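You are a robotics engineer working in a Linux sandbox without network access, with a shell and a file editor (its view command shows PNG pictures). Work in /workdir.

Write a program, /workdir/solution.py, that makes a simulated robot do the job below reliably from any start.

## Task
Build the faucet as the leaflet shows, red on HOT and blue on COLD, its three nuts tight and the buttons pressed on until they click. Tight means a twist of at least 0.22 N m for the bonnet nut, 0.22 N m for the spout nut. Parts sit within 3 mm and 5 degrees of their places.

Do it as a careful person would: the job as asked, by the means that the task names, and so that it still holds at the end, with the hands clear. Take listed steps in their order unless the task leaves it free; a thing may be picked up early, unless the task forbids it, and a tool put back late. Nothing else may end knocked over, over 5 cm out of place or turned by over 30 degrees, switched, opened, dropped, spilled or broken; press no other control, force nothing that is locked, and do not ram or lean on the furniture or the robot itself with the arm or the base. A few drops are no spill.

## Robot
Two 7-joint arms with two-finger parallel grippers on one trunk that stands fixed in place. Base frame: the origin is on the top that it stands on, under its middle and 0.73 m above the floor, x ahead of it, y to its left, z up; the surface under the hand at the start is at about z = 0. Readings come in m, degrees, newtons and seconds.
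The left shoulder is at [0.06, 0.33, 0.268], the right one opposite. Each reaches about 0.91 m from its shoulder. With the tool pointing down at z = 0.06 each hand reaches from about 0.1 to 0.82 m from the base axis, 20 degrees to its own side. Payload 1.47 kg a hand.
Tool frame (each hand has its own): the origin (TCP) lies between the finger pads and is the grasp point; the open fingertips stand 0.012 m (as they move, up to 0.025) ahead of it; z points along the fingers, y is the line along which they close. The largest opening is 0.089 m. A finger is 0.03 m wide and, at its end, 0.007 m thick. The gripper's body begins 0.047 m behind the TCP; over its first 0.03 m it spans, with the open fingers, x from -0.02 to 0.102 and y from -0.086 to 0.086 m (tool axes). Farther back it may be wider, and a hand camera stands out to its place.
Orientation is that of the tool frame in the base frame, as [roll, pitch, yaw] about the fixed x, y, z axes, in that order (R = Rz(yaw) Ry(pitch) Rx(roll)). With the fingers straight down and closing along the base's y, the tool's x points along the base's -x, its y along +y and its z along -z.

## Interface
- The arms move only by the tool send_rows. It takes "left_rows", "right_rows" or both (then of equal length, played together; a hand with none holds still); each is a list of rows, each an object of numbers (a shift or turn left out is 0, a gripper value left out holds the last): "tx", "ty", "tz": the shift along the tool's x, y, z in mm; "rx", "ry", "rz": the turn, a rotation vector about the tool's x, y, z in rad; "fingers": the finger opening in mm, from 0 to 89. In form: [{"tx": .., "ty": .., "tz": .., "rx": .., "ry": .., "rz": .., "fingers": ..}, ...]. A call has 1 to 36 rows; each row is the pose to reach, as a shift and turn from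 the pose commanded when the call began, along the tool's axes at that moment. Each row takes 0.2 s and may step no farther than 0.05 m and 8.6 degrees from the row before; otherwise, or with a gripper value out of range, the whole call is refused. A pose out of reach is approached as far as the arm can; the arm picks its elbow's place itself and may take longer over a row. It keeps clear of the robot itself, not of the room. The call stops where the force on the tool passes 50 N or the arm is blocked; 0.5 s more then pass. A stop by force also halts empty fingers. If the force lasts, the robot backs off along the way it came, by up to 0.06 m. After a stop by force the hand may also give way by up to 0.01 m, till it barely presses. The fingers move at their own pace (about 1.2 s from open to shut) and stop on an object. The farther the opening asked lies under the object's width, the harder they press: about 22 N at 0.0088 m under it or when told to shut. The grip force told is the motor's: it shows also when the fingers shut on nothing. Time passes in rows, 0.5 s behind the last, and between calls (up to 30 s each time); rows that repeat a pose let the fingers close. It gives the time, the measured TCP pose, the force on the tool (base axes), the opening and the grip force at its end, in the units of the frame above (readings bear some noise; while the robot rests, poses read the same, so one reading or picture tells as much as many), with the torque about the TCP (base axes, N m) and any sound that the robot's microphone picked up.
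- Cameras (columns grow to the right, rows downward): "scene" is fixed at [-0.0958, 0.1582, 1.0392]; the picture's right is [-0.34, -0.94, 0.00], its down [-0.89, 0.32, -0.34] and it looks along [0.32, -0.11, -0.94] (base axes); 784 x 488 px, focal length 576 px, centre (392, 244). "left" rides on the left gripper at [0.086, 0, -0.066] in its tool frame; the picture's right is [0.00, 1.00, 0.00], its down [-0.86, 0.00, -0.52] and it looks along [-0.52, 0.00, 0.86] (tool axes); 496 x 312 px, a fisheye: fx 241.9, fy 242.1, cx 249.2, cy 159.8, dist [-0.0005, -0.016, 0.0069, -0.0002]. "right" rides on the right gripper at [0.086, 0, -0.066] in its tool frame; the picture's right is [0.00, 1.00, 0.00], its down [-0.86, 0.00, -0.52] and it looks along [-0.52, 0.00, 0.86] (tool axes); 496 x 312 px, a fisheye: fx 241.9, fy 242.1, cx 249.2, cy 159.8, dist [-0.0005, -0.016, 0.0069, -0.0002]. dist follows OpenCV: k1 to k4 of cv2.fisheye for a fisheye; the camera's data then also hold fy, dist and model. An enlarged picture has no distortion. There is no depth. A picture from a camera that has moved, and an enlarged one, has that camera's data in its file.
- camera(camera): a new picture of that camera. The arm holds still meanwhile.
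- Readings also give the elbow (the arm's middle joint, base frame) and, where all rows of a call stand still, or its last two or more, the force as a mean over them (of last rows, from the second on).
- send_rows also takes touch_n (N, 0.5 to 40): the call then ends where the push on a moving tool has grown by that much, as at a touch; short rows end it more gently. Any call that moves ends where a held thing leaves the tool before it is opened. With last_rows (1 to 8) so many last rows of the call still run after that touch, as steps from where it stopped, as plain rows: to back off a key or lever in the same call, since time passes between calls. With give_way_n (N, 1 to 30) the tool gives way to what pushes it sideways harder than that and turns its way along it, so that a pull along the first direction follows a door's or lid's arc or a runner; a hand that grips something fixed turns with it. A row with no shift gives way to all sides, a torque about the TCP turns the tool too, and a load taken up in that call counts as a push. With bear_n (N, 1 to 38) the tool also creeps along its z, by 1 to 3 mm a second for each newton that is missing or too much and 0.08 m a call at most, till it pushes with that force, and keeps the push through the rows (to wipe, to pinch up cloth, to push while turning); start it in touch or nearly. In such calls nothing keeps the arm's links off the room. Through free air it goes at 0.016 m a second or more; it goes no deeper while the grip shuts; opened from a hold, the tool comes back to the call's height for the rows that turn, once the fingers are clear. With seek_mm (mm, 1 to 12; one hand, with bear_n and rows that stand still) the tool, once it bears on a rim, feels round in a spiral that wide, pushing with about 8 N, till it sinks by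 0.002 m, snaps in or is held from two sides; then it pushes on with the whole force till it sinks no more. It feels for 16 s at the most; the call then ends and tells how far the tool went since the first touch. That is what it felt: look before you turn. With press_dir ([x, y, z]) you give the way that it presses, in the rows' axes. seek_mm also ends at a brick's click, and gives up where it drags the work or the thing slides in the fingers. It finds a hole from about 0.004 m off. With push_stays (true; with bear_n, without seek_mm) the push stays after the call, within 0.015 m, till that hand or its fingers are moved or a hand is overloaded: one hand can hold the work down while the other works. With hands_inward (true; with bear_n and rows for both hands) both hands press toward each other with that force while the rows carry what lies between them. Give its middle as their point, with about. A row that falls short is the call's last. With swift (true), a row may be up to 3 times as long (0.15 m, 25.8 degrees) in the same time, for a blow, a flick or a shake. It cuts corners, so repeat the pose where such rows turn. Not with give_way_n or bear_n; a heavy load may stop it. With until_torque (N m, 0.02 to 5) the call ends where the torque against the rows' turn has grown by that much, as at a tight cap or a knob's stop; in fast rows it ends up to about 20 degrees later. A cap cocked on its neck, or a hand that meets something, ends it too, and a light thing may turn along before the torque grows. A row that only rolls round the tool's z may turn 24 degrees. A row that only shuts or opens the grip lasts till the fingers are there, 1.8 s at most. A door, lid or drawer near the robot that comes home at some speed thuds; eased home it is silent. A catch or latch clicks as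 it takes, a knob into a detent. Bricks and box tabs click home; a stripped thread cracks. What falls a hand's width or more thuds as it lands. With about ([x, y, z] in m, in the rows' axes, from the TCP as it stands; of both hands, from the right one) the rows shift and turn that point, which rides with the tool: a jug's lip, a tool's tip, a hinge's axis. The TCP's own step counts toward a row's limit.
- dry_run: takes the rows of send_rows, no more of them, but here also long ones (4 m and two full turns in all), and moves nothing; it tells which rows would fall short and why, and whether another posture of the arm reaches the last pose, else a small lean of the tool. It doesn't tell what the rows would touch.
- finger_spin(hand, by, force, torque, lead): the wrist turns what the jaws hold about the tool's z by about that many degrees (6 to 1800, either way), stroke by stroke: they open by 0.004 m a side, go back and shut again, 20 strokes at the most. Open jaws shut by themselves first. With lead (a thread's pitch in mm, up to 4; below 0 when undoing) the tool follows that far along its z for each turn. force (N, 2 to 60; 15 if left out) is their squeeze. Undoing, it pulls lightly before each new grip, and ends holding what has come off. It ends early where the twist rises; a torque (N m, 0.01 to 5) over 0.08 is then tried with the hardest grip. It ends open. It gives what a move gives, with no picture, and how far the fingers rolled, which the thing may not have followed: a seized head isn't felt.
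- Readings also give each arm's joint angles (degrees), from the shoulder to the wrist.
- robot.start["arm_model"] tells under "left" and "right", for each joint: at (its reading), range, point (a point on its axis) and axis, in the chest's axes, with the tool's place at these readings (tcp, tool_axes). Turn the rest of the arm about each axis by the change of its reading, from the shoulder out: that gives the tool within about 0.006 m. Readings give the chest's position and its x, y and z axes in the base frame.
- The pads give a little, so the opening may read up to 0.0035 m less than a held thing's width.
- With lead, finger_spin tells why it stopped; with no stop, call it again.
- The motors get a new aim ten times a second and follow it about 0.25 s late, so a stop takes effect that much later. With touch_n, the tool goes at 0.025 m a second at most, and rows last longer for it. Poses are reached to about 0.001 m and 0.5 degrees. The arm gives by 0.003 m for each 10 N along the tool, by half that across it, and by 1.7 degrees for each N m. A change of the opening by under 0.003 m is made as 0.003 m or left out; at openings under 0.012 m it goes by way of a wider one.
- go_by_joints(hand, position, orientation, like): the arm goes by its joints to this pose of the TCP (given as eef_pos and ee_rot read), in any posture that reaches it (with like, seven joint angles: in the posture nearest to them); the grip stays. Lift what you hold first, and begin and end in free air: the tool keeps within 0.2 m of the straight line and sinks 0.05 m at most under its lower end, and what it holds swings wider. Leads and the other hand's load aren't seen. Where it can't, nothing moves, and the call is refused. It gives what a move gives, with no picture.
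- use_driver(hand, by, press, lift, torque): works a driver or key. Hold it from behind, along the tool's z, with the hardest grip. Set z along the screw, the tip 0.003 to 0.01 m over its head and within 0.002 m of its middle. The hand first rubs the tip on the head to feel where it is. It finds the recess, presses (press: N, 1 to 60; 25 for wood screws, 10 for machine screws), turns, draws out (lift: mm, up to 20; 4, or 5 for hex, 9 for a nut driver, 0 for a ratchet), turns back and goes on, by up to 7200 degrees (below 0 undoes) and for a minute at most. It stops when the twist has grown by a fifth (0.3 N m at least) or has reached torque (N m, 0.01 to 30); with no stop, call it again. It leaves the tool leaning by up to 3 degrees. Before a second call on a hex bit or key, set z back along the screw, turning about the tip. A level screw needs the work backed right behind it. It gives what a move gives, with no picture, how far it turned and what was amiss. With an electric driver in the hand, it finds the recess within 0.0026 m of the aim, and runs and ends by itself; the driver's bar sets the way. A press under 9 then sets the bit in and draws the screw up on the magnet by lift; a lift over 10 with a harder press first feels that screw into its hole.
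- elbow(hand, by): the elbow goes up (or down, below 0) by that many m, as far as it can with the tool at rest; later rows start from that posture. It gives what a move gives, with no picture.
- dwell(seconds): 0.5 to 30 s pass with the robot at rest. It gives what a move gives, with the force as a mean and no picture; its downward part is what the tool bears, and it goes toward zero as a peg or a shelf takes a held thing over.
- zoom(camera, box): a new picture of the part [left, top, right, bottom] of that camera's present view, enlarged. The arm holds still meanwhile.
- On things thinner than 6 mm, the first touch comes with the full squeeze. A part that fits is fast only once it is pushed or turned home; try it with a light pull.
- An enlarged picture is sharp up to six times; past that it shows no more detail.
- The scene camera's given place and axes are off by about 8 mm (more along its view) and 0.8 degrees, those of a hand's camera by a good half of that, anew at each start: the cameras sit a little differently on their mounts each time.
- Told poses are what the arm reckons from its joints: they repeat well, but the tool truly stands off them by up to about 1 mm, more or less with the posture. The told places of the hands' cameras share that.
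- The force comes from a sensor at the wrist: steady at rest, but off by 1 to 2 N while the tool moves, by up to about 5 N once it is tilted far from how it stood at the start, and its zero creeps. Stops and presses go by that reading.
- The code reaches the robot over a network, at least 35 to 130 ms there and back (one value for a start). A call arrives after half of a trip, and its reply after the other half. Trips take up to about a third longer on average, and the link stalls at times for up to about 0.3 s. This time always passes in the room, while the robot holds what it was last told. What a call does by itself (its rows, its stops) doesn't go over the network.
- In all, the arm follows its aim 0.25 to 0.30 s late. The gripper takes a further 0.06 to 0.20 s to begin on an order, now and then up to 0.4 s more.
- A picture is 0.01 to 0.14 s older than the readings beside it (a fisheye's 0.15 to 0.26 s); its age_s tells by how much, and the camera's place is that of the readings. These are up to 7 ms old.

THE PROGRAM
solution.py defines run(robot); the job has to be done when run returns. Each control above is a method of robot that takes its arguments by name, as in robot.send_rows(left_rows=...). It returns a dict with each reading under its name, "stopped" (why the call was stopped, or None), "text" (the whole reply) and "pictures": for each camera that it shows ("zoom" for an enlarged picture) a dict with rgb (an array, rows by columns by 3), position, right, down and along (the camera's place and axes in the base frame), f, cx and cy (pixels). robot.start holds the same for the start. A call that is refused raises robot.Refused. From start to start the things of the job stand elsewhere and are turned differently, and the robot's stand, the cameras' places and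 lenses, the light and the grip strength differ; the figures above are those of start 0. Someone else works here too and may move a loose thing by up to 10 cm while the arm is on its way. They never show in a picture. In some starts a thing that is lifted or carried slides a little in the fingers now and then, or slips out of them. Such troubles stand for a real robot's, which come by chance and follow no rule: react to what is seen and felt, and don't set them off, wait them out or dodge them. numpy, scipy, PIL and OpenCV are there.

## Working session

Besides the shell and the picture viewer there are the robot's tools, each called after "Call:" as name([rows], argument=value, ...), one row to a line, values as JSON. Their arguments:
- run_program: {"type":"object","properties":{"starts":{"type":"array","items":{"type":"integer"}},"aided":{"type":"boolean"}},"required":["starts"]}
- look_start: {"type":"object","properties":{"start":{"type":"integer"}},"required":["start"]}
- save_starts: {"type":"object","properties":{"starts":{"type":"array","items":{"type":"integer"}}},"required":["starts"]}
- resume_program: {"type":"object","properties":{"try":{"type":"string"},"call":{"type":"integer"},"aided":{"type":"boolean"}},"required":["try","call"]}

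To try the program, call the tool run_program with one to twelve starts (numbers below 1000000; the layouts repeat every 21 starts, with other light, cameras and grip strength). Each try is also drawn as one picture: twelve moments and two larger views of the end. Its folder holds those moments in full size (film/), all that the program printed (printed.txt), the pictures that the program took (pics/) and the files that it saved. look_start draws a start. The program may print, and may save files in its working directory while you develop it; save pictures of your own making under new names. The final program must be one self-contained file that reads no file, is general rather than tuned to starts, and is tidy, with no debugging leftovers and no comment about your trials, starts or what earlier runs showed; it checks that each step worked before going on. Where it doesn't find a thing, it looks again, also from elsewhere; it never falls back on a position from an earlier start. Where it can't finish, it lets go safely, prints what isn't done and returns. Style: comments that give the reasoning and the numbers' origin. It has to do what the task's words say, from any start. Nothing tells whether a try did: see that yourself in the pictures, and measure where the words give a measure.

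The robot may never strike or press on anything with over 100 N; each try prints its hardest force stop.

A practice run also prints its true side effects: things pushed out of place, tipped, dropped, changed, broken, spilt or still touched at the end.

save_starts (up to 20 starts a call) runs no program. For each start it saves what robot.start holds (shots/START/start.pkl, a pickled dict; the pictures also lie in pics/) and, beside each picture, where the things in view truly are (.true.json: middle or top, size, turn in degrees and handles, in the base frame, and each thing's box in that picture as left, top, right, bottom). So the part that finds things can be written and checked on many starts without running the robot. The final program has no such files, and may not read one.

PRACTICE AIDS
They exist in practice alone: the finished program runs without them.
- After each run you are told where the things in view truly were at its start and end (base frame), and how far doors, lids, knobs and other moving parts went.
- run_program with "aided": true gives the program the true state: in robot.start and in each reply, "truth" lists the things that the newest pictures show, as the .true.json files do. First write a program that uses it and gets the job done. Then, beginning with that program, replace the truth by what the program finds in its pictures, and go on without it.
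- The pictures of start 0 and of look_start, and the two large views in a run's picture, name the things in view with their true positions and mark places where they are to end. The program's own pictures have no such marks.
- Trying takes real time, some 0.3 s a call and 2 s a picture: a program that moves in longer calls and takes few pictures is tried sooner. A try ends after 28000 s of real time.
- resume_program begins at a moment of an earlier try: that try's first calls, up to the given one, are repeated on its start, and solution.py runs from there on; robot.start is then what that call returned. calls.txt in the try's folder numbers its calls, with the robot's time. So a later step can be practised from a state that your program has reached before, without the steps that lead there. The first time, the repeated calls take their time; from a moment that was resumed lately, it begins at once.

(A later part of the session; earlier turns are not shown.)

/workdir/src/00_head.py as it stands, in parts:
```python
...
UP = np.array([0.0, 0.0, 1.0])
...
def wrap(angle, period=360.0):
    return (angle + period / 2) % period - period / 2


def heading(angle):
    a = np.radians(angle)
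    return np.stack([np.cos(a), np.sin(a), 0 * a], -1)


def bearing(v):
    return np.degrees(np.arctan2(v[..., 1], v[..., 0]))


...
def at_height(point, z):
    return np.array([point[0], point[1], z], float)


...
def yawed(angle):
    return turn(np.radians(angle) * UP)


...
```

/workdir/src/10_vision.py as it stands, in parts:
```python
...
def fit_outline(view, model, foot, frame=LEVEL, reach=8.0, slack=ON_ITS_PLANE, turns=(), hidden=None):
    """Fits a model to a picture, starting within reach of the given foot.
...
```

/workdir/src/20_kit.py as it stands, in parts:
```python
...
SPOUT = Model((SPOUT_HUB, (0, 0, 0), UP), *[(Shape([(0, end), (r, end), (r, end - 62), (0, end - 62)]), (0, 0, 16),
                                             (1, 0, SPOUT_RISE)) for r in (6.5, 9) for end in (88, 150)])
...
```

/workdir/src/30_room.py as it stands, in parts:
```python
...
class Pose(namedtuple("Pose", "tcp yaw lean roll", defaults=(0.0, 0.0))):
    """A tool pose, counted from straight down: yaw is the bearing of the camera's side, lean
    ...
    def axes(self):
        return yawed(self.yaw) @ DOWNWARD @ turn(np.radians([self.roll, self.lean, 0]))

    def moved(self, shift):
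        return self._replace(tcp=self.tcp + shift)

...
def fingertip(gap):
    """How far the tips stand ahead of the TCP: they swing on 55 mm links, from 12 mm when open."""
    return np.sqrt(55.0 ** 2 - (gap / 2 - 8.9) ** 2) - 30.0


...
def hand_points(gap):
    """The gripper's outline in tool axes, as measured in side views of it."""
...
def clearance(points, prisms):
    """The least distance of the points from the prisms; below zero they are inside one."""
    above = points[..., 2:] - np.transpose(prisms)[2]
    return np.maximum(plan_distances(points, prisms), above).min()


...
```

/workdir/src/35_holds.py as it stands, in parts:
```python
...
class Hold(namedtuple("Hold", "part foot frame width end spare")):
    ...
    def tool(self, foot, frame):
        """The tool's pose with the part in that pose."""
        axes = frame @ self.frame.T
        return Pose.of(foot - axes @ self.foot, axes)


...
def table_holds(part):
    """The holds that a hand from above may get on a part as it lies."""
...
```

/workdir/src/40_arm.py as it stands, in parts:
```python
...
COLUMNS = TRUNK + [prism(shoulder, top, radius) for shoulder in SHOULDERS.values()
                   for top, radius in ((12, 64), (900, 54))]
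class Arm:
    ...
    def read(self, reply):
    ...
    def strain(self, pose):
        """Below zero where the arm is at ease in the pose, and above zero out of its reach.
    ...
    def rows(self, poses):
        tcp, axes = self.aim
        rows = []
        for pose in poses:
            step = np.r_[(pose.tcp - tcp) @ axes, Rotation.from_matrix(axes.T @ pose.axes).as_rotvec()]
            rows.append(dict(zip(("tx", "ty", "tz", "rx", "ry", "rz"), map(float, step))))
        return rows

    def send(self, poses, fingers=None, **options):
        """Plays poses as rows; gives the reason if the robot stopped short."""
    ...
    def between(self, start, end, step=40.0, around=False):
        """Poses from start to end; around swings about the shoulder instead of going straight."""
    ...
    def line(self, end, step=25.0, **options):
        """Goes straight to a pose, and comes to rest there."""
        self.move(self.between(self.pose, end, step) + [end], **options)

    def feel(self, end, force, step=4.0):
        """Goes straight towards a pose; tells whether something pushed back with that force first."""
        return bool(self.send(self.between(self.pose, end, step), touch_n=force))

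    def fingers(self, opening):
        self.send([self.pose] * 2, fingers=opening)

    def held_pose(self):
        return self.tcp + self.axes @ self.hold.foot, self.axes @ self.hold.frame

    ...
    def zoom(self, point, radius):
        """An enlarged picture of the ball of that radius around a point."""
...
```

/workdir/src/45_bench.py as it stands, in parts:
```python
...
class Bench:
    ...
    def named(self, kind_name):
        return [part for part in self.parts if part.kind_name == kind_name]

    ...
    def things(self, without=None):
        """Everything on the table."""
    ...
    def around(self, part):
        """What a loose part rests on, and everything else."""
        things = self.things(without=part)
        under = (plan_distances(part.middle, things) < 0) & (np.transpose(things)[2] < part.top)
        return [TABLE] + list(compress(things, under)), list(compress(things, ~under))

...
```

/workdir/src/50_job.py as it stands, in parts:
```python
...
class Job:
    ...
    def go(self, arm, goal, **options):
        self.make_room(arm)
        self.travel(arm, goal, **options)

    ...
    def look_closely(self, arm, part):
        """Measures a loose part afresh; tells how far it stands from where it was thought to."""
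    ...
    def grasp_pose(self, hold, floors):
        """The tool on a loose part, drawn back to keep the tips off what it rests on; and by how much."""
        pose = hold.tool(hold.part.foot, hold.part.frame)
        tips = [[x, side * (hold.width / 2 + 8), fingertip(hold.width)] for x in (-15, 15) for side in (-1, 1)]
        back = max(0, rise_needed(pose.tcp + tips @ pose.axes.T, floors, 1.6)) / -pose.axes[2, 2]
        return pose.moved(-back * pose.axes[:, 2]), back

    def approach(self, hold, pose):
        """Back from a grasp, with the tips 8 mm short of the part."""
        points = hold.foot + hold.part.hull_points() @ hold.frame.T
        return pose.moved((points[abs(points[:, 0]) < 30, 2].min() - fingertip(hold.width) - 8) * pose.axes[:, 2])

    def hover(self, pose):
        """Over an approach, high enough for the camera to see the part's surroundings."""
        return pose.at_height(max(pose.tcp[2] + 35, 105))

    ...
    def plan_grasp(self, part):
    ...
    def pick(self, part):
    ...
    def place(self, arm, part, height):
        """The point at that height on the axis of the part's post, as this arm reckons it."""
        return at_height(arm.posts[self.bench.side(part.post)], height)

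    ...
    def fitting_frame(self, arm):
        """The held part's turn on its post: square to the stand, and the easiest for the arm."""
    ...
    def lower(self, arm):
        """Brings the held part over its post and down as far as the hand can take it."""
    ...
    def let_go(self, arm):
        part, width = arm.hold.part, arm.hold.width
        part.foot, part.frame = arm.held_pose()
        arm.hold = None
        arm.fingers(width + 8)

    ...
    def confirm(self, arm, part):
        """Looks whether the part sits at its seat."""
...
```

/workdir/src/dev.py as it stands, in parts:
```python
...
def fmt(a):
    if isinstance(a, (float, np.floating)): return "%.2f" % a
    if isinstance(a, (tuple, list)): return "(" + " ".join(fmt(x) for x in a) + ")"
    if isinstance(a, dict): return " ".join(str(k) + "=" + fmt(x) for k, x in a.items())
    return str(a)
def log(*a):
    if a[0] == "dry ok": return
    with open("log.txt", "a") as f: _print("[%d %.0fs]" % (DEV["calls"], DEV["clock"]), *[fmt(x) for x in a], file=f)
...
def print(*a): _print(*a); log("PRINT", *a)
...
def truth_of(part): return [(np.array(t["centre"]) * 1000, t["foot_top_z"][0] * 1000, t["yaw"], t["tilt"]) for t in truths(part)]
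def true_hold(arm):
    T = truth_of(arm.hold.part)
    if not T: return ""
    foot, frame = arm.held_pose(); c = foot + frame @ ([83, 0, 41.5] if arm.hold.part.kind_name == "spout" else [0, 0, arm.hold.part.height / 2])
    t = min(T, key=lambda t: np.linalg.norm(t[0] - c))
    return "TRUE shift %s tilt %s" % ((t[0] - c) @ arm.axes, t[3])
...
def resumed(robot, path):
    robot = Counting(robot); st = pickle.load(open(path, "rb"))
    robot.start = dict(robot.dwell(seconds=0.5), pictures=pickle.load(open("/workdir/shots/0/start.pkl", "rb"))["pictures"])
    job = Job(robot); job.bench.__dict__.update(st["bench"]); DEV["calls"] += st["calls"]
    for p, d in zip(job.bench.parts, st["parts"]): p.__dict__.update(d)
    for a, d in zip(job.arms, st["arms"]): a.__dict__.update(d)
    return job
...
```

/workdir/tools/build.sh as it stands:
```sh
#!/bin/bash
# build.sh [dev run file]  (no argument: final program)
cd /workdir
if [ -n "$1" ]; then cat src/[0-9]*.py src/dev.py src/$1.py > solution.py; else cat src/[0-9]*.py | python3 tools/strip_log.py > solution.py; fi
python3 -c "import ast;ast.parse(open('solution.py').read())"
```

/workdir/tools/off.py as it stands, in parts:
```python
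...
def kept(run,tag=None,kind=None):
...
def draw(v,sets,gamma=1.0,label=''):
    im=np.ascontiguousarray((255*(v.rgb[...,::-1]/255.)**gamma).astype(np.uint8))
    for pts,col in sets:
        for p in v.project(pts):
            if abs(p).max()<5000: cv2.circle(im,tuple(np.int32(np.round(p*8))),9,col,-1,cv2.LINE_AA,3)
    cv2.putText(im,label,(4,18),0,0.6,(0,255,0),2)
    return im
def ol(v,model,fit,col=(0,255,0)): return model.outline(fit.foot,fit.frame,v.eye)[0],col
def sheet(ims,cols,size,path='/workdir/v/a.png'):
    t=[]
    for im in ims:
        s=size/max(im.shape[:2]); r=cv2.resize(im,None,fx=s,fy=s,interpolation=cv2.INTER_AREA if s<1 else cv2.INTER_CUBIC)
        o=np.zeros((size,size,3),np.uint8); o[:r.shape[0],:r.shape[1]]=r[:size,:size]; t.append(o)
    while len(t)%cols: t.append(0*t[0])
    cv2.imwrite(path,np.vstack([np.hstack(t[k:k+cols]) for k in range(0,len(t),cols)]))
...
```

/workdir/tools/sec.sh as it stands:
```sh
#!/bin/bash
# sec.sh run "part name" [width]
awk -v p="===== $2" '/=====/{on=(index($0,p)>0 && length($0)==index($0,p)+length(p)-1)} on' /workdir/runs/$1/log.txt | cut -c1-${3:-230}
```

```bash
cd /workdir && cat tools/t14.py; ls runs | tail -20; ls runs/031_start22; cat > /tmp/a.py <<'E'
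exec(open('/workdir/tools/off.py').read())
K=kept('031','bore')
sheet([draw(v,[],label=n+' '+str(r[0])) for n,k,v,r in K],4,300)
for n,k,v,r in K: print(n,r[0],r[2])
E
python3 /tmp/a.py
```

```text
ONLY='01234'
exec(open('/workdir/tools/off.py').read())
K=kept(sys.argv[1],sys.argv[2])
ims=[draw(v,[],0.8,n+' '+k) for n,k,v,r in K]
sheet(ims,int(sys.argv[3]),int(sys.argv[4]))
025_start9
026_start0
027_start0
027_start3
027_start4
027_start9
028_start11
028_start13
028_start15
028_start2
028_start3
028_start7
029_start3
030_start3
031_start21
031_start22
031_start23
031_start26
031_start27
031_start29
calls.txt
film
film.png
kept.pkl
log.txt
pics
printed.txt
solution.py
state_114.pkl
state_131.pkl
state_146.pkl
state_150.pkl
state_167.pkl
state_186.pkl
state_203.pkl
state_223.pkl
state_243.pkl
state_264.pkl
state_290.pkl
state_310.pkl
state_323.pkl
state_357.pkl
state_380.pkl
state_402.pkl
state_429.pkl
state_88.pkl
031s21:141 1 [(array([ 166., -141.,    7.]), 0.0, -103.0, 0), (array([360.,  53.,  80.]), 73.0, -49.0, 0)]
031s21:144 -1 [(array([ 166., -141.,    7.]), 0.0, -103.0, 0), (array([360.,  53.,  80.]), 73.0, -49.0, 0)]
031s23:157 1 [(array([ 235., -245.,    7.]), 0.0, -82.0, 0), (array([360.,  51.,  80.]), 73.0, -63.0, 0)]
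031s23:160 -1 [(array([ 235., -245.,    7.]), 0.0, -82.0, 0), (array([360.,  51.,  80.]), 73.0, -63.0, 0)]
031s26:149 1 [(array([ 61., -81.,   7.]), 0.0, -87.0, 0), (array([311., 103.,  80.]), 73.0, -151.0, 0)]
031s26:152 -1 [(array([ 61., -81.,   7.]), 0.0, -87.0, 0), (array([311., 103.,  80.]), 73.0, -151.0, 0)]
031s27:141 1 [(array([360.,  51.,  80.]), 73.0, -86.0, 0), (array([ 206., -228.,    7.]), 0.0, -112.0, 0)]
031s27:144 -1 [(array([360.,  51.,  80.]), 73.0, -86.0, 0), (array([ 206., -228.,    7.]), 0.0, -112.0, 0)]
```

View /workdir/v/a.png

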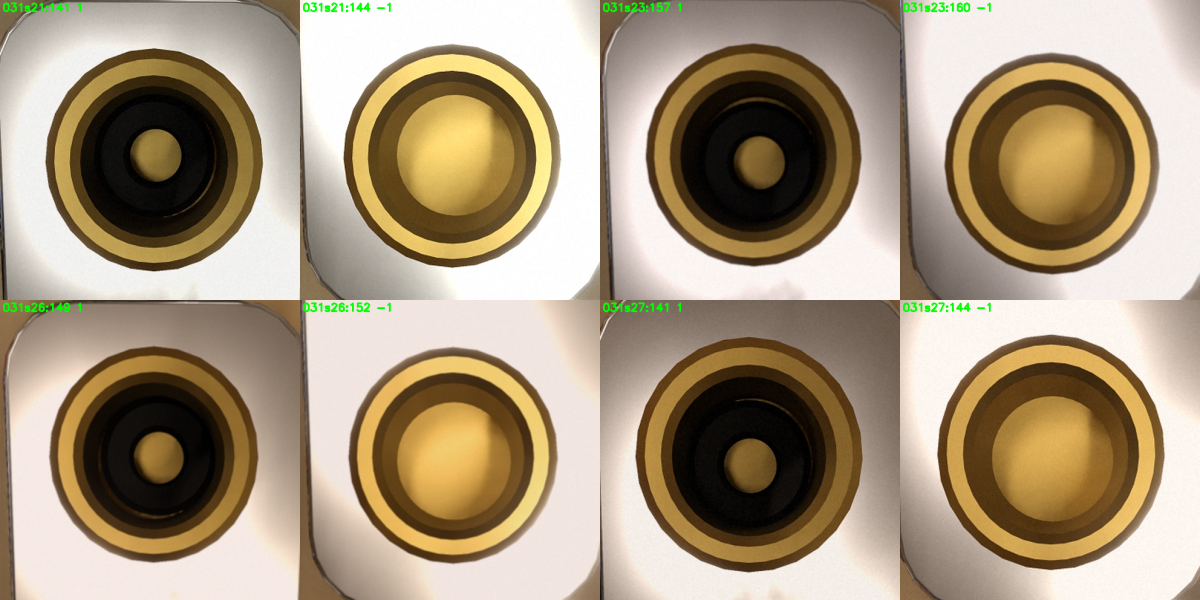

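```bash
cd /workdir && cat > /tmp/a.py <<'E'
exec(open('/workdir/tools/off.py').read())
K=kept('031','spout')
ims=[]
for n,k,v,r in K:
    foot,frame,T=r
    best=max((fit_outline(v,SPOUT,foot,yawed(a)@frame,1,np.diag([.3,.3,1]),[UP,frame[:,1]]) for a in (-4,-2,0,2,4)),key=by_score)
    print(n,k,'%.2f'%best.score,'yaw %.1f'%wrap(bearing(best.frame[:,0])-bearing(frame[:,0])),'tilt %.1f'%np.degrees(np.arcsin(best.frame[2,0])),'sq %.1f'%bearing(frame[:,0]),T, best.foot-foot)
    ims.append(draw(v,[ol(v,SPOUT,best)],label=n+' '+k))
sheet(ims[:8],4,380)
E
python3 /tmp/a.py
```

```text
031s21:285 spout 0.54 yaw 0.6 tilt -2.9 sq -179.8 [(array([275., -51., 134.]), 84.0, -89.0, 5)] [0.7 0.3 5.3]
031s21:436 cold button 0.54 yaw 9.3 tilt -17.0 sq -179.8 [(array([275., -51., 134.]), 84.0, -89.0, 5)] [ 3.8  3.2 10.7]
031s22:290 spout 0.56 yaw 1.8 tilt -0.6 sq 179.8 [(array([226.,   0., 123.]), 77.0, -90.0, 3)] [-0.1  0.4  1. ]
031s22:380 spout nut 0.35 yaw -6.4 tilt 4.7 sq 179.8 [(array([228.,   3., 127.]), 85.0, -92.0, 0)] [-1.6 -1.1 -1. ]
031s22:454 cold button 0.41 yaw -1.3 tilt -1.0 sq 179.8 [(array([228.,   3., 127.]), 85.0, -92.0, 0)] [ 0.2  0.6 -1.1]
031s23:473 cold button -0.11 yaw -1.9 tilt 9.9 sq -180.0 [(array([285., 321.,  47.]), -8.0, -94.0, 8)] [-2.8 -1.3 -3.8]
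031s26:289 spout 0.56 yaw 1.2 tilt -2.6 sq -179.9 [(array([226.,   0., 123.]), 77.0, -90.0, 3)] [0.5 0.1 2.2]
031s26:348 spout nut 0.40 yaw -0.4 tilt -4.1 sq -179.9 [(array([228.,   3., 127.]), 85.0, -92.0, 0)] [1.2 1.1 0.5]
031s26:429 cold button 0.39 yaw -0.8 tilt -3.0 sq -179.9 [(array([228.,   3., 127.]), 85.0, -92.0, 0)] [ 1.   1.1 -0.6]
031s27:281 spout 0.31 yaw -13.5 tilt -23.7 sq -179.9 [(array([273., -50., 137.]), 80.0, -90.0, 9)] [ 4.5 -4.8 15.3]
031s27:363 spout nut 0.43 yaw -0.8 tilt 2.4 sq -179.9 [(array([278., -47., 127.]), 85.0, -92.0, 0)] [-0.8  0.2 -3. ]
031s27:472 cold button 0.42 yaw -1.5 tilt -1.2 sq -179.9 [(array([278., -47., 127.]), 85.0, -92.0, 0)] [ 0.1  0.5 -1.5]
031s29:303 spout 0.57 yaw 1.9 tilt 0.1 sq 179.7 [(array([226.,   1., 123.]), 77.0, -90.0, 3)] [-0.2  0.4 -0.2]
031s29:362 spout nut 0.42 yaw -1.2 tilt -1.4 sq 179.7 [(array([228.,   3., 127.]), 85.0, -92.0, 0)] [ 0.4  0.6 -1. ]
031s29:450 cold button 0.41 yaw -1.7 tilt -0.4 sq 179.7 [(array([228.,   3., 127.]), 85.0, -92.0, 0)] [ 0.1  0.3 -1. ]
```

View /workdir/v/a.png

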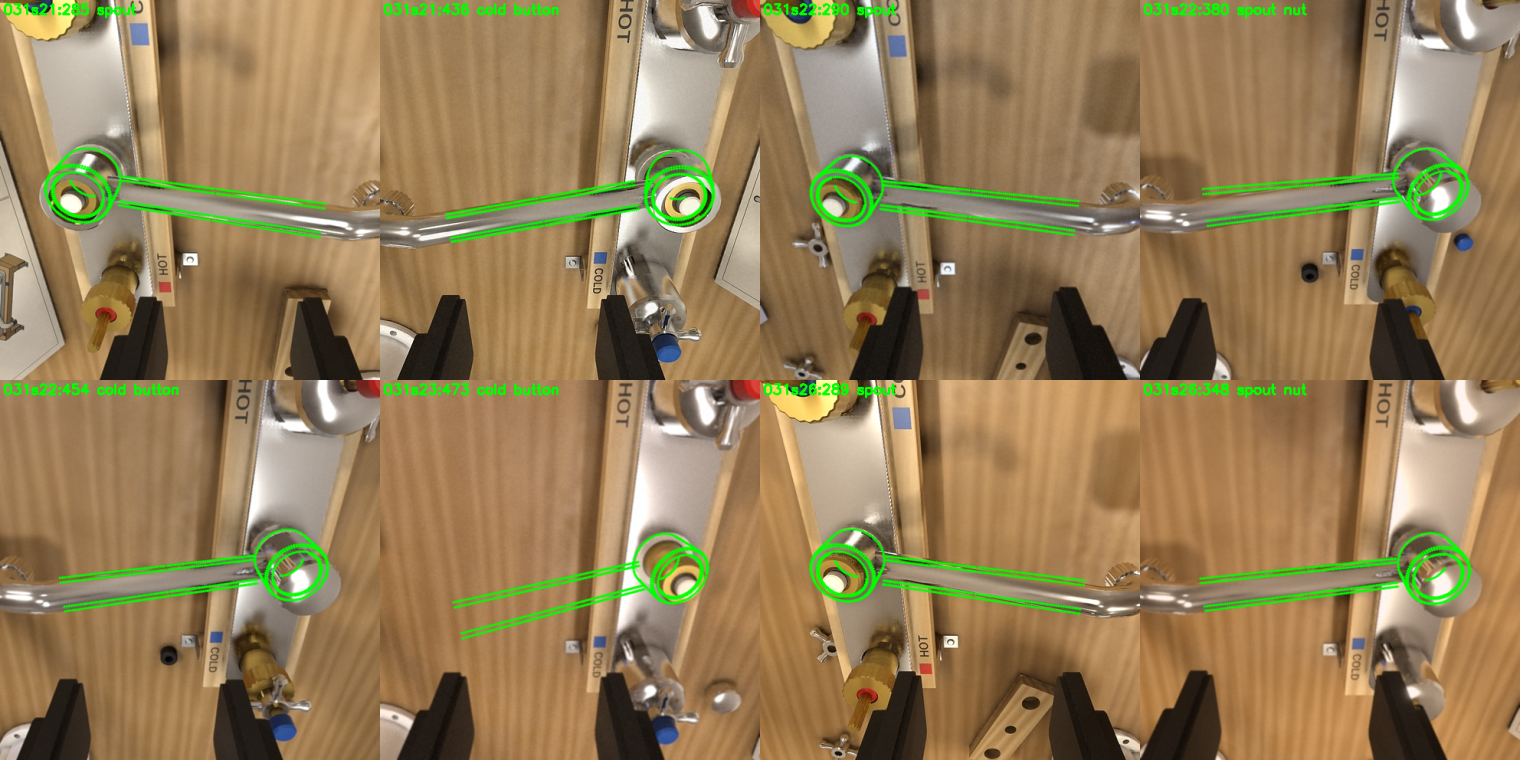

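```bash
cd /workdir && for s in 21 27 26; do echo "--- $s"; tools/sec.sh 031_start$s spout 260; done; tools/sec.sh 031_start21 "spout nut" 200
```

```text
--- 21
[259 612s] ===== spout
[260 612s] plan spout left ([406.  376.7  68.4] -8.45 0.00 0.00) end 0 pitch 0.00 0
[263 619s] look spout 0.78 paint 0.39 [476.7 366.4  14.6] off [1.4 0.  0.1] yaw 168.65 171.55
[266 624s] gripped spout 17.60 27.20 [-0.2 -0.3  0.8]
[267 624s] in hand spout 0.51 shift [ 0.2 -0.3  0.5] tilt 0.85 gap 17.60 TRUE shift [-0.2  0.6  0.2] tilt 0
[271 632s] in hand spout 0.57 shift [-0.1 -0.5  0.6] tilt 0.09 gap 17.60 TRUE shift [-1.4  0.9  2.3] tilt 2
[273 640s] lowered spout [-0.4  0.7 97.4] force [ 0.  -0.1 -2. ] TRUE shift [-1.4  1.1  1.7] tilt 2
[274 648s]    reply (the left tool went since the first touch: [-0.0006, 0.0004, -0.0007] stopped in row 2 (left hand): it sank and bears again, or is held from two sides)
[274 648s] sought spout [-2.   0.5 95. ] force [ 1.  -1.1 -1.6]
[276 650s] lowered spout [-1.7  0.4 95.9] force [ 0.3 -0.3 -1.7] TRUE shift [-0.9  0.4  1.9] tilt 5
[277 667s]    reply (the left tool went since the first touch: [-0.0015, -0.0004, -0.0021])
[277 667s] sought spout [-2.2  0.4 95.1] force [ 6.9 -7.1  2.6]
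[279 669s] lowered spout [-2.3  0.3 95.1] force [ 0.6 -1.2 -2.2] TRUE shift [0.6 0.6 0.2] tilt 5
[282 672s] after spout 0.64 [-0.6  0.2 16.2] yaw -178.46 paint 0.34 (([275. -51. 134.] 84.00 -89.00 5))
[285 676s] SPOUT 180.19 (([275. -51. 134.] 84.00 -89.00 5))
--- 27
[255 600s] ===== spout
[256 600s] plan spout left ([381.8 382.9  68.5] 2.70 0.00 0.00) end 0 pitch 0.00 0
[259 605s] look spout 0.75 paint 0.37 [452.2 384.3  14.6] off [ 0.5 -1.9  0.1] yaw 178.76 -177.30
[262 610s] gripped spout 17.60 27.80 [-0.4  0.2  0.5]
[263 610s] in hand spout 0.58 shift [ 1.2 -0.1 -2.6] tilt 2.93 gap 17.60 TRUE shift [0.7 0.2 0.5] tilt 0
[267 618s] in hand spout 0.62 shift [ 1.9 -0.2 -3.6] tilt 3.98 gap 17.60 TRUE shift [-1.   0.7  3.3] tilt 4
[269 622s] lowered spout [ -1.3   0.1 120.7] force [-1.   0.4 -2.1] TRUE shift [-0.9  1.1  3.2] tilt 4
[270 626s]    reply (the left tool went since the first touch: [-0.0024, 0.0006, -0.0194] stopped in row 2 (left hand): it sank and bears again, or is held from two sides)
[270 626s] sought spout [ -2.7  -0.4 102.3] force [ 0.6  0.3 -1. ]
[272 628s] lowered spout [ -2.7  -0.2 102.3] force [ 0.3  0.4 -1.8] TRUE shift [-0.7  1.   4.2] tilt 9
[273 635s]    reply (the left tool went since the first touch: [-0.0005, 0.0013, -0.0003] stopped in row 2 (left hand): it sank and bears again, or is held from two sides)
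[273 635s] sought spout [ -2.7  -0.9 102.7] force [ 0.  -0.1 -0.5]
[275 637s] lowered spout [ -2.6  -0.9 102.8] force [ 0.6 -0.1 -1.9] TRUE shift [-0.3  1.3  3.6] tilt 9
[278 639s] after spout 0.61 [ 0.3 -0.5  3. ] yaw 179.24 paint 0.26 (([273. -50. 137.] 80.00 -90.00 9))
[281 643s] SPOUT 180.07 (([273. -50. 137.] 80.00 -90.00 9))
--- 26
[263 634s] ===== spout
[264 634s] plan spout left ([388.2 422.6  68.4] 18.23 0.00 0.00) end 0 pitch 0.00 0
[267 639s] look spout 0.74 paint 0.39 [454.5 443.8  14.5] off [-0.2 -0.7 -0. ] yaw -165.47 -161.77
[270 644s] gripped spout 17.70 27.10 [-1.  -0.9  0.1]
[271 644s] in hand spout 0.60 shift [ 0.1 -1.3 -1.2] tilt 0.58 gap 17.70 TRUE shift [0.8 0.6 0.5] tilt 0
[275 651s] in hand spout 0.44 shift [-0.6 -0.4  0.2] tilt 0.95 gap 17.70 TRUE shift [0.7 0.3 0.7] tilt 0
[277 659s] lowered spout [ 0.5 -0.4 98.5] force [-0.3 -0.2 -2.9] TRUE shift [0.6 0.5 1. ] tilt 1
[278 662s]    reply (the left tool went since the first touch: [-0.0009, 0.0004, -0.009] stopped in row 2 (left hand): it sank and bears again, or is held from two sides)
[278 662s] sought spout [-0.7 -0.2 89. ] force [ 1.  -1.  -2.3]
[280 664s] lowered spout [-0.8 -0.3 89.9] force [ 0.3 -0.5 -2.9] TRUE shift [0.2 0.3 1.7] tilt 3
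[281 671s]    reply (the left tool went since the first touch: [0.0001, 0.0017, -0.0057] stopped in row 2 (left hand): it sank and bears again, or is held from two sides)
[281 671s] sought spout [-0.9 -0.5 84.2] force [ 0.1 -1.1 -2.1]
[283 673s] lowered spout [-0.9 -0.2 84.3] force [-0.2 -0.7 -3.2] TRUE shift [0.4 0.6 0.9] tilt 3
[286 676s] after spout 0.69 [-0.5  0.3  3.2] yaw 179.89 paint 0.33 (([226.   0. 123.] 77.00 -90.00 3))
[289 679s] SPOUT 180.06 (([226.   0. 123.] 77.00 -90.00 3))
[325 750s] ===== spout nut
[326 750s] plan spout nut right ([ 451.  -260.8   32.1] 90.00 0.00 0.00) end 0 pitch 0.00 0
[329 754s] look spout nut 0.68 paint 0.82 [ 449.2 -259.5    0.1] off [-1.8  1.3  0.1] yaw 0.00 0.00
[332 759s] gripped spout nut 0.00 19.60 [ 0.  -0.4  0.4]
[333 760s] PRINT spout nut: the fingers did not close on it
[333 760s] ===== spout nut
[334 760s] dry right hand would fall short: row 26, 27, 28, 32 (row 26: joint 7 at its end (1 is at the shoulder); short by 0.0 m and 23.0 degrees; another posture of the arm reaches the last pose) [ 
[335 760s] plan spout nut right ([ 449.2 -259.5   32.1] 0.00 0.00 0.00) end 0 pitch 0.00 1
[338 765s] look spout nut 0.00 paint 0.00 [ 449.2 -259.5   -0. ] off [0. 0. 0.] yaw 0.00 0.00
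[338 765s] PRINT spout nut: it is not where it was seen
[338 765s] ===== spout nut
[342 768s] find spout nut (470 330) ((0.53 [ 355.7 -281.7   -0. ]) (0.00 [ 393.1 -573.7    0. ]) (0.00 [ 393.  -521.4   -0. ]))
[343 768s] plan spout nut right ([ 355.7 -281.7   32.1] 15.00 0.00 0.00) end 0 pitch 0.00 0
[346 772s] look spout nut 0.75 paint 0.82 [ 357.  -278.6    0.3] off [1.3 3.1 0.3] yaw 0.00 0.00
[349 777s] gripped spout nut 36.70 27.80 [ 0.1 -0.4  0.6]
[350 777s] in hand spout nut 0.62 shift [-0.1  0.1 -0.1] tilt 0.21 gap 36.70 
[351 779s]    reply (stopped in row 7 (right hand): the held thing left the tool)
[351 779s] PRINT spout nut: it slipped out of the fingers
[351 779s] DROPPED spout nut [ 357.  -278.5   29.3] ([ 356.4 -278.6   61.8] 15.00 -0.00 -0.20)
[353 782s] FELL spout nut ()
```

```bash
cd /workdir && cat tools/t11.py; echo ------; cat tools/t8.py; echo -----; tools/sec.sh 031_start22 "hot seal" | head -20;  tools/sec.sh 031_start22 "hot handle" | head; ls shots; ls runs/023_start0 runs/028_start2
```

```text
exec(open('/workdir/tools/off.py').read())
class Fake:
    start=pickle.load(open('/workdir/shots/0/start.pkl','rb'))
for run in SURVEYS[:1]+SURVEYS[8:9]:
    job=Job(Fake); job.bench=b=bench_of(run); p=b.parts[0]
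    floors,things=b.around(p); _print(p.foot,p.yaw,b.middle,len(floors))
    for hold in table_holds(p):
        pose,back=job.grasp_pose(hold,floors); near=job.approach(hold,pose)
        pts=np.vstack([q.tcp+hand_points(hold.width+12)@q.axes.T for q in (pose,near)])
        if hold.pitch<10:_print(fmt(pose),'%.1f %.1f'%(back,hold.spare),fmt([a.strain(pose) for a in job.arms]),fmt([clearance(pts,things),clearance(pts,COLUMNS),clearance(pts,floors)]),np.array(things[np.argmin([clearance(pts,[t]) for t in things])]))
------
ONLY='01234'
exec(open('/workdir/tools/off.py').read())
def truename(p): return TRUE_NAME.get(p.kind_name, p.name if p.kind_name in ("cartridge","button") else p.kind_name)
for run in SURVEYS[int(sys.argv[1])::2]:
    K,T=survey_of(run); V=[k[2] for k in K]; t=time.time()
    lines=[]
    def log(*a): lines.append(a[1][:5]+':'+','.join('%d'%(100*x) for x in a[3][:3]))
    b=Bench(); ok=b.find_body(V); b.find_leaflet(V); b.read_labels(V); b.find_parts(V)
    bad=[]
    for p in b.parts:
        if p.foot is None: bad.append(p.name+' MISSING'); continue
        c=p.foot+p.frame@[83*(p.kind_name=='spout'),0,0]
        L=[(flat(np.array(x['centre'])*1000-c),x['yaw']) for x in T if x['name']==truename(p)]
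        if L:
            d,y=min(L); dy=wrap(p.yaw-y+(90 if p.kind_name=='spout' else 0),p.kind.period) if p.kind.period else 0
            if d>13 or abs(dy)>4: bad.append('%s off %.0f yaw %.0f'%(p.name,d,dy))
    for x in T:
        if not any(p.foot is not None and truename(p)==x['name'] and flat(np.array(x['centre'])*1000-p.foot-p.frame@[83*(p.kind_name=='spout'),0,0])<16 for p in b.parts): bad.append('UNFOUND '+x['name'])
    print(run,ok,b.hot_side,'yaw',round(bearing(b.frame[:,0])),'%.0fs'%(time.time()-t),' '.join(lines),'| nut',b.named('spout nut')[0].foot,bad,flush=True)
    pickle.dump(dict(b.__dict__,parts=[(p.foot,p.frame) for p in b.parts]),open('/workdir/runs/%s/bench.pkl'%run,'wb'))
-----
[131 199s] ===== hot seal
[134 205s] plan hot seal right ([ 147.3 -220.2   35.1] 60.00 -24.00 0.00) end 0 pitch 24.00 0
[137 210s] look hot seal 0.69 paint 0.84 [ 148.8 -223.3    0. ] off [ 3.  -0.6  0. ] yaw 0.00 0.00
[140 215s] gripped hot seal 16.30 22.00 [ 0.4 -0.5  1.1]
[141 215s] in hand hot seal 0.35 shift [ 0.1  0.8 -0. ] tilt 1.74 gap 16.30 TRUE shift [-1.  -0.3  0.2] tilt 1
[144 218s]    reply (stopped in row 5 (right hand): the held thing left the tool)
[144 218s] PRINT hot seal: it slipped out of the fingers
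[144 218s] DROPPED hot seal [ 196.6 -140.1   99.4] ([ 198.5 -136.9  135.6] 59.98 -23.90 0.09)
[146 221s] FELL hot seal (([  89. -140.    7.] 0.00 -86.00 0) ([ 234. -148.    7.] 0.00 -96.00 0))
[146 221s] ===== hot seal
[150 225s] find hot seal (200 105) ((0.78 [ 233.7 -147.6   -0. ]) (0.17 [ 189.3 -486.7   -0. ]) (0.06 [253.5 126.    0. ]))
[150 225s] PRINT hot seal: no hand can get at it
[150 225s] ===== hot seal
[150 225s] PRINT hot seal: no hand can get at it
[380 864s] ===== hot handle
[380 864s] PRINT hot handle: no hand can get at it
[380 864s] ===== hot handle
[380 864s] PRINT hot handle: no hand can get at it
[380 864s] ===== hot handle
[380 864s] PRINT hot handle: no hand can get at it
0
1
10
11
12
13
14
15
16
17
18
19
2
3
4
5
6
7
8
9
runs/023_start0:
bench.pkl
calls.txt
film
film.png
kept.pkl
pics
printed.txt
solution.py
truth.pkl

runs/028_start2:
calls.txt
drops.pkl
film
film.png
kept.pkl
log.txt
pics
printed.txt
solution.py
state_88.pkl
```

```bash
cd /workdir && cat > tools/t18.py <<'E'
exec(open('/workdir/tools/off.py').read())
class Fake:
    start=pickle.load(open('/workdir/shots/0/start.pkl','rb'))
def job_of(path):
    st=pickle.load(open(path,'rb')); job=Job(Fake); job.bench.__dict__.update(st["bench"])
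    for p,d in zip(job.bench.parts,st["parts"]): p.__dict__.update(d)
    for a,d in zip(job.arms,st["arms"]): a.__dict__.update(d)
    return job
def why(job,p,n=6):
    b=job.bench; floors,things=b.around(p); _print(p.name,p.foot,p.yaw,b.middle,'floors',np.array(floors)); rows=[]
    for hold in table_holds(p):
        pose,back=job.grasp_pose(hold,floors); near=job.approach(hold,pose); hv=job.hover(near)
        pts=np.vstack([q.tcp+hand_points(hold.width+12)@q.axes.T for q in (pose,near)])
        st=min(max(a.strain(pose),a.strain(hv)) for a in job.arms)
        c=[clearance(pts,things),clearance(pts,COLUMNS),clearance(pts,floors)]
        if st<=0 and back<=hold.spare: rows.append((min(c[:2]),fmt(pose),'%.1f %.1f'%(back,hold.spare),fmt(c),np.array(things[np.argmin([clearance(pts,[t]) for t in things])])))
    for r in sorted(rows,key=lambda r:-r[0])[:n]: _print(*r[1:])
if __name__=='__main__' and len(sys.argv)>2:
    job=job_of(sys.argv[1]); why(job,[p for p in job.bench.parts if p.name==sys.argv[2]][0])
    for p in job.bench.parts:
        if p.foot is not None and not p.done: _print(p.name,p.foot,end='; ')
E
python3 tools/t18.py runs/031_start22/state_150.pkl "hot seal"; echo; python3 tools/t18.py runs/031_start22/state_380.pkl "hot handle"
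```

```text
hot seal [ 233.7 -147.6   -0. ] 0.0 [309.4  -0.6   0. ] floors [[   0.    0.    0. 2000.    1.    0.    0.    0.]]
([ 233.  -147.2   34.6] 150.00 16.00 0.00) 0.0 2.1 (-6.33 120.99 6.83) [ 258.3 -170.8   50.    24.     1.     0.     0.     0. ]
([ 233.  -147.2   34.6] -30.00 -16.00 -0.00) 0.0 2.1 (-6.33 123.28 6.83) [ 258.3 -170.8   50.    24.     1.     0.     0.     0. ]
([ 234.3 -148.2   34.6] 135.00 -16.00 0.00) 0.0 2.1 (-6.34 72.67 6.83) [ 309.  -134.6   22.     0.     1.    -0.    63.     9. ]
([ 234.3 -148.2   34.6] -45.00 16.00 -0.00) 0.0 2.1 (-6.34 104.33 6.83) [ 309.  -134.6   22.     0.     1.    -0.    63.     9. ]
([ 234.1 -147.9   33. ] 135.00 -8.00 -0.00) 0.0 2.8 (-6.39 85.39 6.55) [ 309.  -134.6   22.     0.     1.    -0.    63.     9. ]
([ 234.1 -147.9   33. ] -45.00 8.00 -0.00) 0.0 2.8 (-6.39 120.34 6.55) [ 309.  -134.6   22.     0.     1.    -0.    63.     9. ]
hot seal [ 233.7 -147.6   -0. ]; cold seal [  86.6 -139.3    0. ]; hot cartridge [153.8 222.5   5. ]; cold cartridge [177.5 319.7   5. ]; ring [ 425.1 -288.8    0. ]; hot bonnet nut [261.6 211.5  -0. ]; cold bonnet nut [260.8 275.4  -0. ]; spout [459.9 409.3  14.5]; hot shroud [ 194.5 -309.5    0. ]; cold shroud [ 258.3 -170.8    0. ]; spout nut [ 434.6 -215.7    0. ]; hot handle [387.9  96.1   0. ]; cold handle [458.6 292.5   0. ]; hot button [ 335.2 -239.    -0. ]; cold button [ 399.8 -107.9   -0. ]; 
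hot handle [387.9  96.1   0. ] 83.50649731274011 [309.4  -0.6   0. ] floors [[   0.    0.    0. 2000.    1.    0.    0.    0.]]
([392.6  95.6  27.8] 173.51 32.00 0.00) 0.2 7.4 (1.01 275.31 3.84) [309.9 133.4  22.    0.    1.   -0.   63.    9. ]
([387.   96.2  25.1] -6.49 -8.00 -0.00) 0.0 9.3 (0.57 282.22 4.28) [309.9 133.4  22.    0.    1.   -0.   63.    9. ]
([389.4  95.9  27.5] 173.51 24.00 0.00) 0.0 8.0 (-1.17 258.61 4.10) [310.4 102.6 127.   24.    1.    0.    0.    0. ]
([387.9  96.1  24.1] -6.49 0.00 0.00) 0.0 10.0 (-2.84 272.02 5.14) [310.4 102.6 127.   24.    1.    0.    0.    0. ]
([392.5  99.7  29.6] -141.49 32.00 0.00) 0.2 7.4 (-4.32 270.37 3.06) [309.9 133.4  22.    0.    1.   -0.   63.    9. ]
([389.7  97.5  29.4] -141.49 24.00 0.00) 0.0 8.0 (-4.63 261.25 3.25) [309.9 133.4  22.    0.    1.   -0.   63.    9. ]
hot seal [ 233.7 -147.6   -0. ]; hot handle [387.9  96.1   0. ]; cold handle [458.6 292.5   0. ]; hot button [ 335.2 -239.    -0. ]; cold button [ 399.8 -107.9   -0. ]; 
```

```bash
cd /workdir && grep -n "=====" runs/031_start26/log.txt | tail -6; tools/sec.sh 031_start26 "hot handle" 220; cat > src/dev_x.py <<'E'


def run(robot):
    job = resumed(robot, "/workdir/runs/031_start26/state_STATE.pkl")
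    part = job.bench.named("handle")[0]; kind = part.kind
    arm = job.pick(part); frame = job.fitting_frame(arm)
    at = lambda z, off: arm.hold.tool(job.place(arm, part, z) + [*off, 0], frame)
    job.go(arm, at(kind.entry + 15, (0, 0)))
    def say(tag, zero): log(tag, arm.held_pose()[0] - job.place(arm, part, 0), "F", arm.force - zero[0], "T", 1000 * (np.array(arm.reply[arm.name + "_ft_torque"]) - zero[1]))
    for mode in ("force", "give"):
        for off in ((0, 0), (1.2, 0), (-1.2, 0), (0, 1.8), (0, -1.8)):
            arm.line(at(kind.entry + 2, off), 6); arm.send([arm.pose] * 3)
            zero = arm.force, np.array(arm.reply[arm.name + "_ft_torque"]); log("---", mode, off)
            if mode == "force":
                for force in (5, 5, 8):
                    hit = arm.feel(at(141, off), force, 1.0); arm.send([arm.pose] * 3); say("feel %d" % force, zero)
                    if not hit: break
            else:
                arm.send(arm.between(arm.pose, at(141, off), 1.0), touch_n=12, give_way_n=1); say("give", zero); log(arm.pose)
            arm.line(arm.pose.at_height(at(kind.entry + 2, off).tcp[2]), 4)
            arm.zoom(arm.tcp, 40); log(true_hold(arm))
    job.lower(arm); job.let_go(arm); job.confirm(arm, part)
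    # press and drag trials
    for part in (job.bench.named("handle")[1], job.bench.named("button")[0]):
        arm, hold, pose = job.plan_grasp(part)
        job.go(arm, job.hover(job.approach(hold, pose)), fingers=40); job.look_closely(arm, part)
        for lean, direction in ((0, 0), (20, 180)):
            top = Pose(part.foot + part.height * UP, pose.yaw, lean); top = top.moved(-top.axes @ [-15 * np.sign(lean) * 0.7, 0, fingertip(0)])
            arm.line(top.moved(8 * UP), fingers=0); arm.fingers(0)
            arm.feel(top.moved(-6 * UP), 4, 1.0); log("on top", arm.tcp - top.tcp, arm.force)
            arm.line(arm.pose.moved(25 * heading(pose.yaw + direction)), 5); log("dragged", arm.tcp - top.tcp, arm.force)
            arm.line(arm.pose.moved(70 * UP), fingers=40); part.foot = part.foot + 25 * heading(pose.yaw + direction)
            try: job.look_closely(arm, part)
            except Trouble as t: log(t, truth_of(part)); break
            log(truth_of(part))
E
N=$(grep "===== hot handle" runs/031_start26/log.txt | head -1 | sed 's/^\[\([0-9]*\) .*/\1/'); echo $N; sed -i "s/STATE/$N/" src/dev_x.py; tools/build.sh dev_x; sed -n "$((N-1)),$((N+2))p" runs/031_start26/calls.txt | cut -c1-150
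```

```text
142:[309 718s] ===== cold shroud
150:[327 749s] ===== spout nut
163:[348 883s] ===== hot handle
171:[367 911s] ===== cold handle
185:[390 957s] ===== hot button
194:[409 986s] ===== cold button
[348 883s] ===== hot handle
[351 889s] plan hot handle left ([409.3 304.7  26.2] 26.21 0.00 0.00) end 0 pitch 0.00 0
[354 893s] look hot handle 0.72 paint 0.50 [408.9 304.6  -0.5] off [-0.3 -0.  -0.5] yaw 67.04 71.21
[357 898s] gripped hot handle 43.70 26.40 [-0.5  0.1 -0.1]
[358 898s] in hand hot handle 0.60 shift [-0.1  0.8  0.5] tilt 0.90 gap 43.70 TRUE shift [ 0.6  0.9 -0.1] tilt 0
[362 903s] in hand hot handle 0.60 shift [-0.1  1.   0.5] tilt 0.78 gap 43.70 TRUE shift [ 0.9  0.4 -0.3] tilt 0
[364 909s] lowered hot handle [ -0.2  -0.5 126.7] force [ 0.3 -0.4  0.5] TRUE shift [ 0.6 -0.  -0.3] tilt 0
[367 911s] after hot handle 0.60 [-0.6  0.7 -0.9] yaw -0.94 paint 0.77 (([382. 133.   8.] 0.00 -44.00 0) ([310. 102. 135.] 127.00 -91.00 0))
348
347 883.0 s send_rows
348 883.0 s zoom
349 883.4 s dry_run
350 889.2 s send_rows
```

Call:
resume_program(try="031_start26", call=348, aided=true)

```text
start 26: the program ran to its end; ended at 1027 s after 107 calls; force stops 0; side effects: none; picture: runs/032_start26/film.png
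truly, at the start (base frame, m): cover plate middle [0.212, 0.02, 0.007], turned -75.0 degrees; valve seal middle [0.061, -0.081, 0.007], turned -87.0 degrees; hot cartridge middle [0.164, 0.206, 0.037], turned -116.0 degrees; valve shroud middle [0.261, -0.208, 0.025], turned -79.0 degrees; cross handle middle [0.382, 0.133, 0.008], turned -44.0 degrees; valve seal middle [0.056, -0.137, 0.007], turned -123.0 degrees; cold cartridge middle [0.207, 0.296, 0.037], turned -116.0 degrees; valve shroud middle [0.265, -0.331, 0.025], turned -89.0 degrees; cross handle middle [0.41, 0.304, 0.008], turned -23.0 degrees; spray diverter middle [0.185, 0.251, 0.022], turned -116.0 degrees; bearing ring middle [0.405, -0.259, 0.004], turned -116.0 degrees; swivel spout middle [0.375, 0.421, 0.056], turned -74.0 degrees; bonnet nut middle [0.276, 0.207, 0.009], turned -88.0 degrees; hot button middle [0.321, -0.326, 0.006], turned -74.0 degrees; bonnet nut middle [0.279, 0.268, 0.009], turned -90.0 degrees; cold button middle [0.337, -0.173, 0.006], turned -126.0 degrees
truly, at the end (base frame, m): cover plate middle [0.311, 0.0, 0.07], turned -90.0 degrees; valve seal middle [0.309, -0.101, 0.08], turned 1.0 degrees; hot cartridge middle [0.31, 0.102, 0.119], turned -116.0 degrees; valve shroud middle [0.311, -0.102, 0.102], turned -64.0 degrees; cross handle middle [0.385, 0.133, 0.008], turned -45.0 degrees; valve seal middle [0.311, 0.103, 0.08], turned -151.0 degrees; cold cartridge middle [0.31, -0.102, 0.119], turned -161.0 degrees; valve shroud middle [0.31, 0.102, 0.102], turned -29.0 degrees; cross handle middle [0.31, 0.102, 0.135], turned -90.0 degrees; spray diverter middle [0.31, 0.0, 0.116], turned -133.0 degrees; bearing ring middle [0.31, 0.0, 0.081], turned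 -102.0 degrees; swivel spout middle [0.228, 0.003, 0.127], turned -92.0 degrees; bonnet nut middle [0.31, 0.102, 0.109], turned -123.0 degrees; hot button middle [0.324, -0.326, 0.006], turned -74.0 degrees; bonnet nut middle [0.31, -0.102, 0.109], turned -156.0 degrees; cold button middle [0.337, -0.173, 0.006], turned -126.0 degrees
```

```bash
cd /workdir && cut -c1-200 runs/032_start26/log.txt | grep -v "reply (stopped in row .* the tool touched"
```

```text
[352 890s] plan hot handle left ([409.3 304.7  26.2] 26.21 0.00 0.00) end 0 pitch 0.00 0
[355 894s] look hot handle 0.68 paint 0.51 [409.7 304.4  -0.4] off [ 0.4 -0.3 -0.4] yaw 67.32 71.21
[358 899s] gripped hot handle 43.90 27.10 [-0.5 -0.3 -0.1]
[359 899s] in hand hot handle 0.55 shift [-0.1 -0.3 -0.2] tilt 1.39 gap 43.90 TRUE shift [-0.8  0.7  0.1] tilt 0
[364 907s] --- force (0 0)
[366 911s] feel 5 [  0.3  -0.  141.2] F [0.1 0.4 0.1] T [-50.   0. -10.]
[368 912s] TRUE shift [ 0.4  0.2 -0.3] tilt 0
[370 915s] --- force (1.20 0)
[372 919s] feel 5 [  0.7  -0.4 141.1] F [-0.2  0.1  0.4] T [-40. -30. -10.]
[374 920s] TRUE shift [ 1.   0.6 -0.2] tilt 2
[376 923s] --- force (-1.20 0)
[378 927s] feel 5 [  0.1  -0.2 141.6] F [ 5.4 -2.4  0.2] T [ -30. -170.    0.]
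[380 929s] TRUE shift [0.8 0.8 1.8] tilt 5
[382 931s] --- force (0 1.80)
[384 934s] feel 5 [ -0.1   1.5 151.2] F [-0.8 -2.3  1.5] T [-50. -50.   0.]
[386 937s] feel 5 [ -0.4   0.8 150.5] F [-0.7 -0.2  0.7] T [-50.  10.   0.]
[388 940s] feel 8 [ -0.3   0.8 150.4] F [-0.1 -0.1  0.7] T [-10.  30. -10.]
[390 941s] TRUE shift [1.2 0.4 0.9] tilt 4
[392 943s] --- force (0 -1.80)
[394 946s] feel 5 [  0.1  -1.1 150.7] F [-0.2  0.7  0.7] T [  0.  20. -10.]
[396 948s] feel 5 [ -0.1  -2.  151.5] F [0. 1. 1.] T [-20.  10.   0.]
[398 951s] feel 8 [  0.4  -1.6 150. ] F [0.2 0.1 0. ] T [ 0. 30.  0.]
[400 952s] TRUE shift [ 0.7 -0.2 -0.1] tilt 1
[402 955s] --- give (0 0)
[403 958s] give [  0.1  -0.3 140.7] F [ 0.2 -0.1  0.2] T [-10.  30.  10.]
[403 958s] ([310.7 101.6 166.2] -44.90 -0.20 0.30)
[405 959s] TRUE shift [1.  0.4 0.5] tilt 1
[407 962s] --- give (1.20 0)
[408 965s] give [ -0.2  -0.4 141.4] F [ 1.4 -1.6  0.9] T [-60. -90.  20.]
[408 965s] ([310.5 101.8 167. ] -45.30 0.20 -0.20)
[410 966s] TRUE shift [ 0.6 -0.  -0.7] tilt 1
[412 968s] --- give (-1.20 0)
[413 971s] give [  0.1  -0.2 141. ] F [ 0.9 -0.7 -0.3] T [20.  0.  0.]
[413 971s] ([310.7 101.8 166.5] -45.00 0.00 0.30)
[415 973s] TRUE shift [ 1.2 -0.1 -0.2] tilt 1
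[417 975s] --- give (0 1.80)
[418 978s] give [ -0.2  -0.3 140.7] F [ 0.7 -0.2  0.1] T [-70. -10. -10.]
[418 978s] ([310.6 102.1 166.3] -44.60 0.10 -0.60)
[420 980s] TRUE shift [1.  0.5 0.2] tilt 1
[422 982s] --- give (0 -1.80)
[423 985s] give [ -0.3  -0.1 141.5] F [ 0.9 -0.2  0.3] T [10. 10.  0.]
[423 985s] ([310.3 102.  167.1] -45.10 0.10 0.10)
[425 987s] TRUE shift [ 1.1  0.1 -0.6] tilt 2
[428 988s] in hand hot handle 0.59 shift [-0.2 -0.6  0.3] tilt 0.28 gap 43.70 TRUE shift [ 1.1  0.5 -0.5] tilt 2
[430 994s] lowered hot handle [ -0.   -0.3 126.4] force [ 0.1 -0.3  0.4] TRUE shift [ 0.6  0.3 -0.6] tilt 1
[433 996s] after hot handle 0.58 [-0.4  0.3 -0.9] yaw 0.37 paint 0.77 (([382. 133.   8.] 0.00 -44.00 0) ([310. 102. 135.] 127.00 -90.00 0))
[434 996s] plan cold handle left ([382.  134.5  27.2] -4.36 -8.00 0.00) end 0 pitch 8.00 0
[437 1000s] look cold handle 0.63 paint 0.38 [381.8 133.7  -0.1] off [-0.8 -0.7 -0.1] yaw 44.38 40.64
[440 1005s] on top [-0.1  0.1 -0.9] [ 0.  -0.3 -0.3]
[441 1007s] dragged [24.8 -1.3 -0.7] [-0.4 -0.3 -0.6]
[443 1009s] look cold handle 0.21 paint 0.39 [387.  133.5  -0.2] off [-19.7   1.6  -0.2] yaw 36.61 44.38
[443 1009s] it is not where it was seen (([385. 133.   8.] 0.00 -45.00 0) ([310. 102. 135.] 127.00 -90.00 0))
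[446 1015s] plan hot button right ([ 319.6 -327.4   28. ] 0.00 0.00 0.00) end 0 pitch 0.00 0
[449 1019s] look hot button 0.92 paint 0.89 [ 319.9 -326.6   -0.1] off [ 0.3  0.7 -0.1] yaw 0.00 0.00
[452 1024s] on top [ 1.6  0.1 -1. ] [-0.3 -0.1  0.3]
[453 1026s] dragged [26.3  0.5 -0.6] [-0.9  0.4  0.8]
[455 1027s] look hot button 0.24 paint 0.31 [ 334.4 -331.8   -0. ] off [-10.6  -5.2  -0. ] yaw 0.00 0.00
[455 1027s] it is not where it was seen (([ 324. -326.    6.] 0.00 -74.00 0))
```

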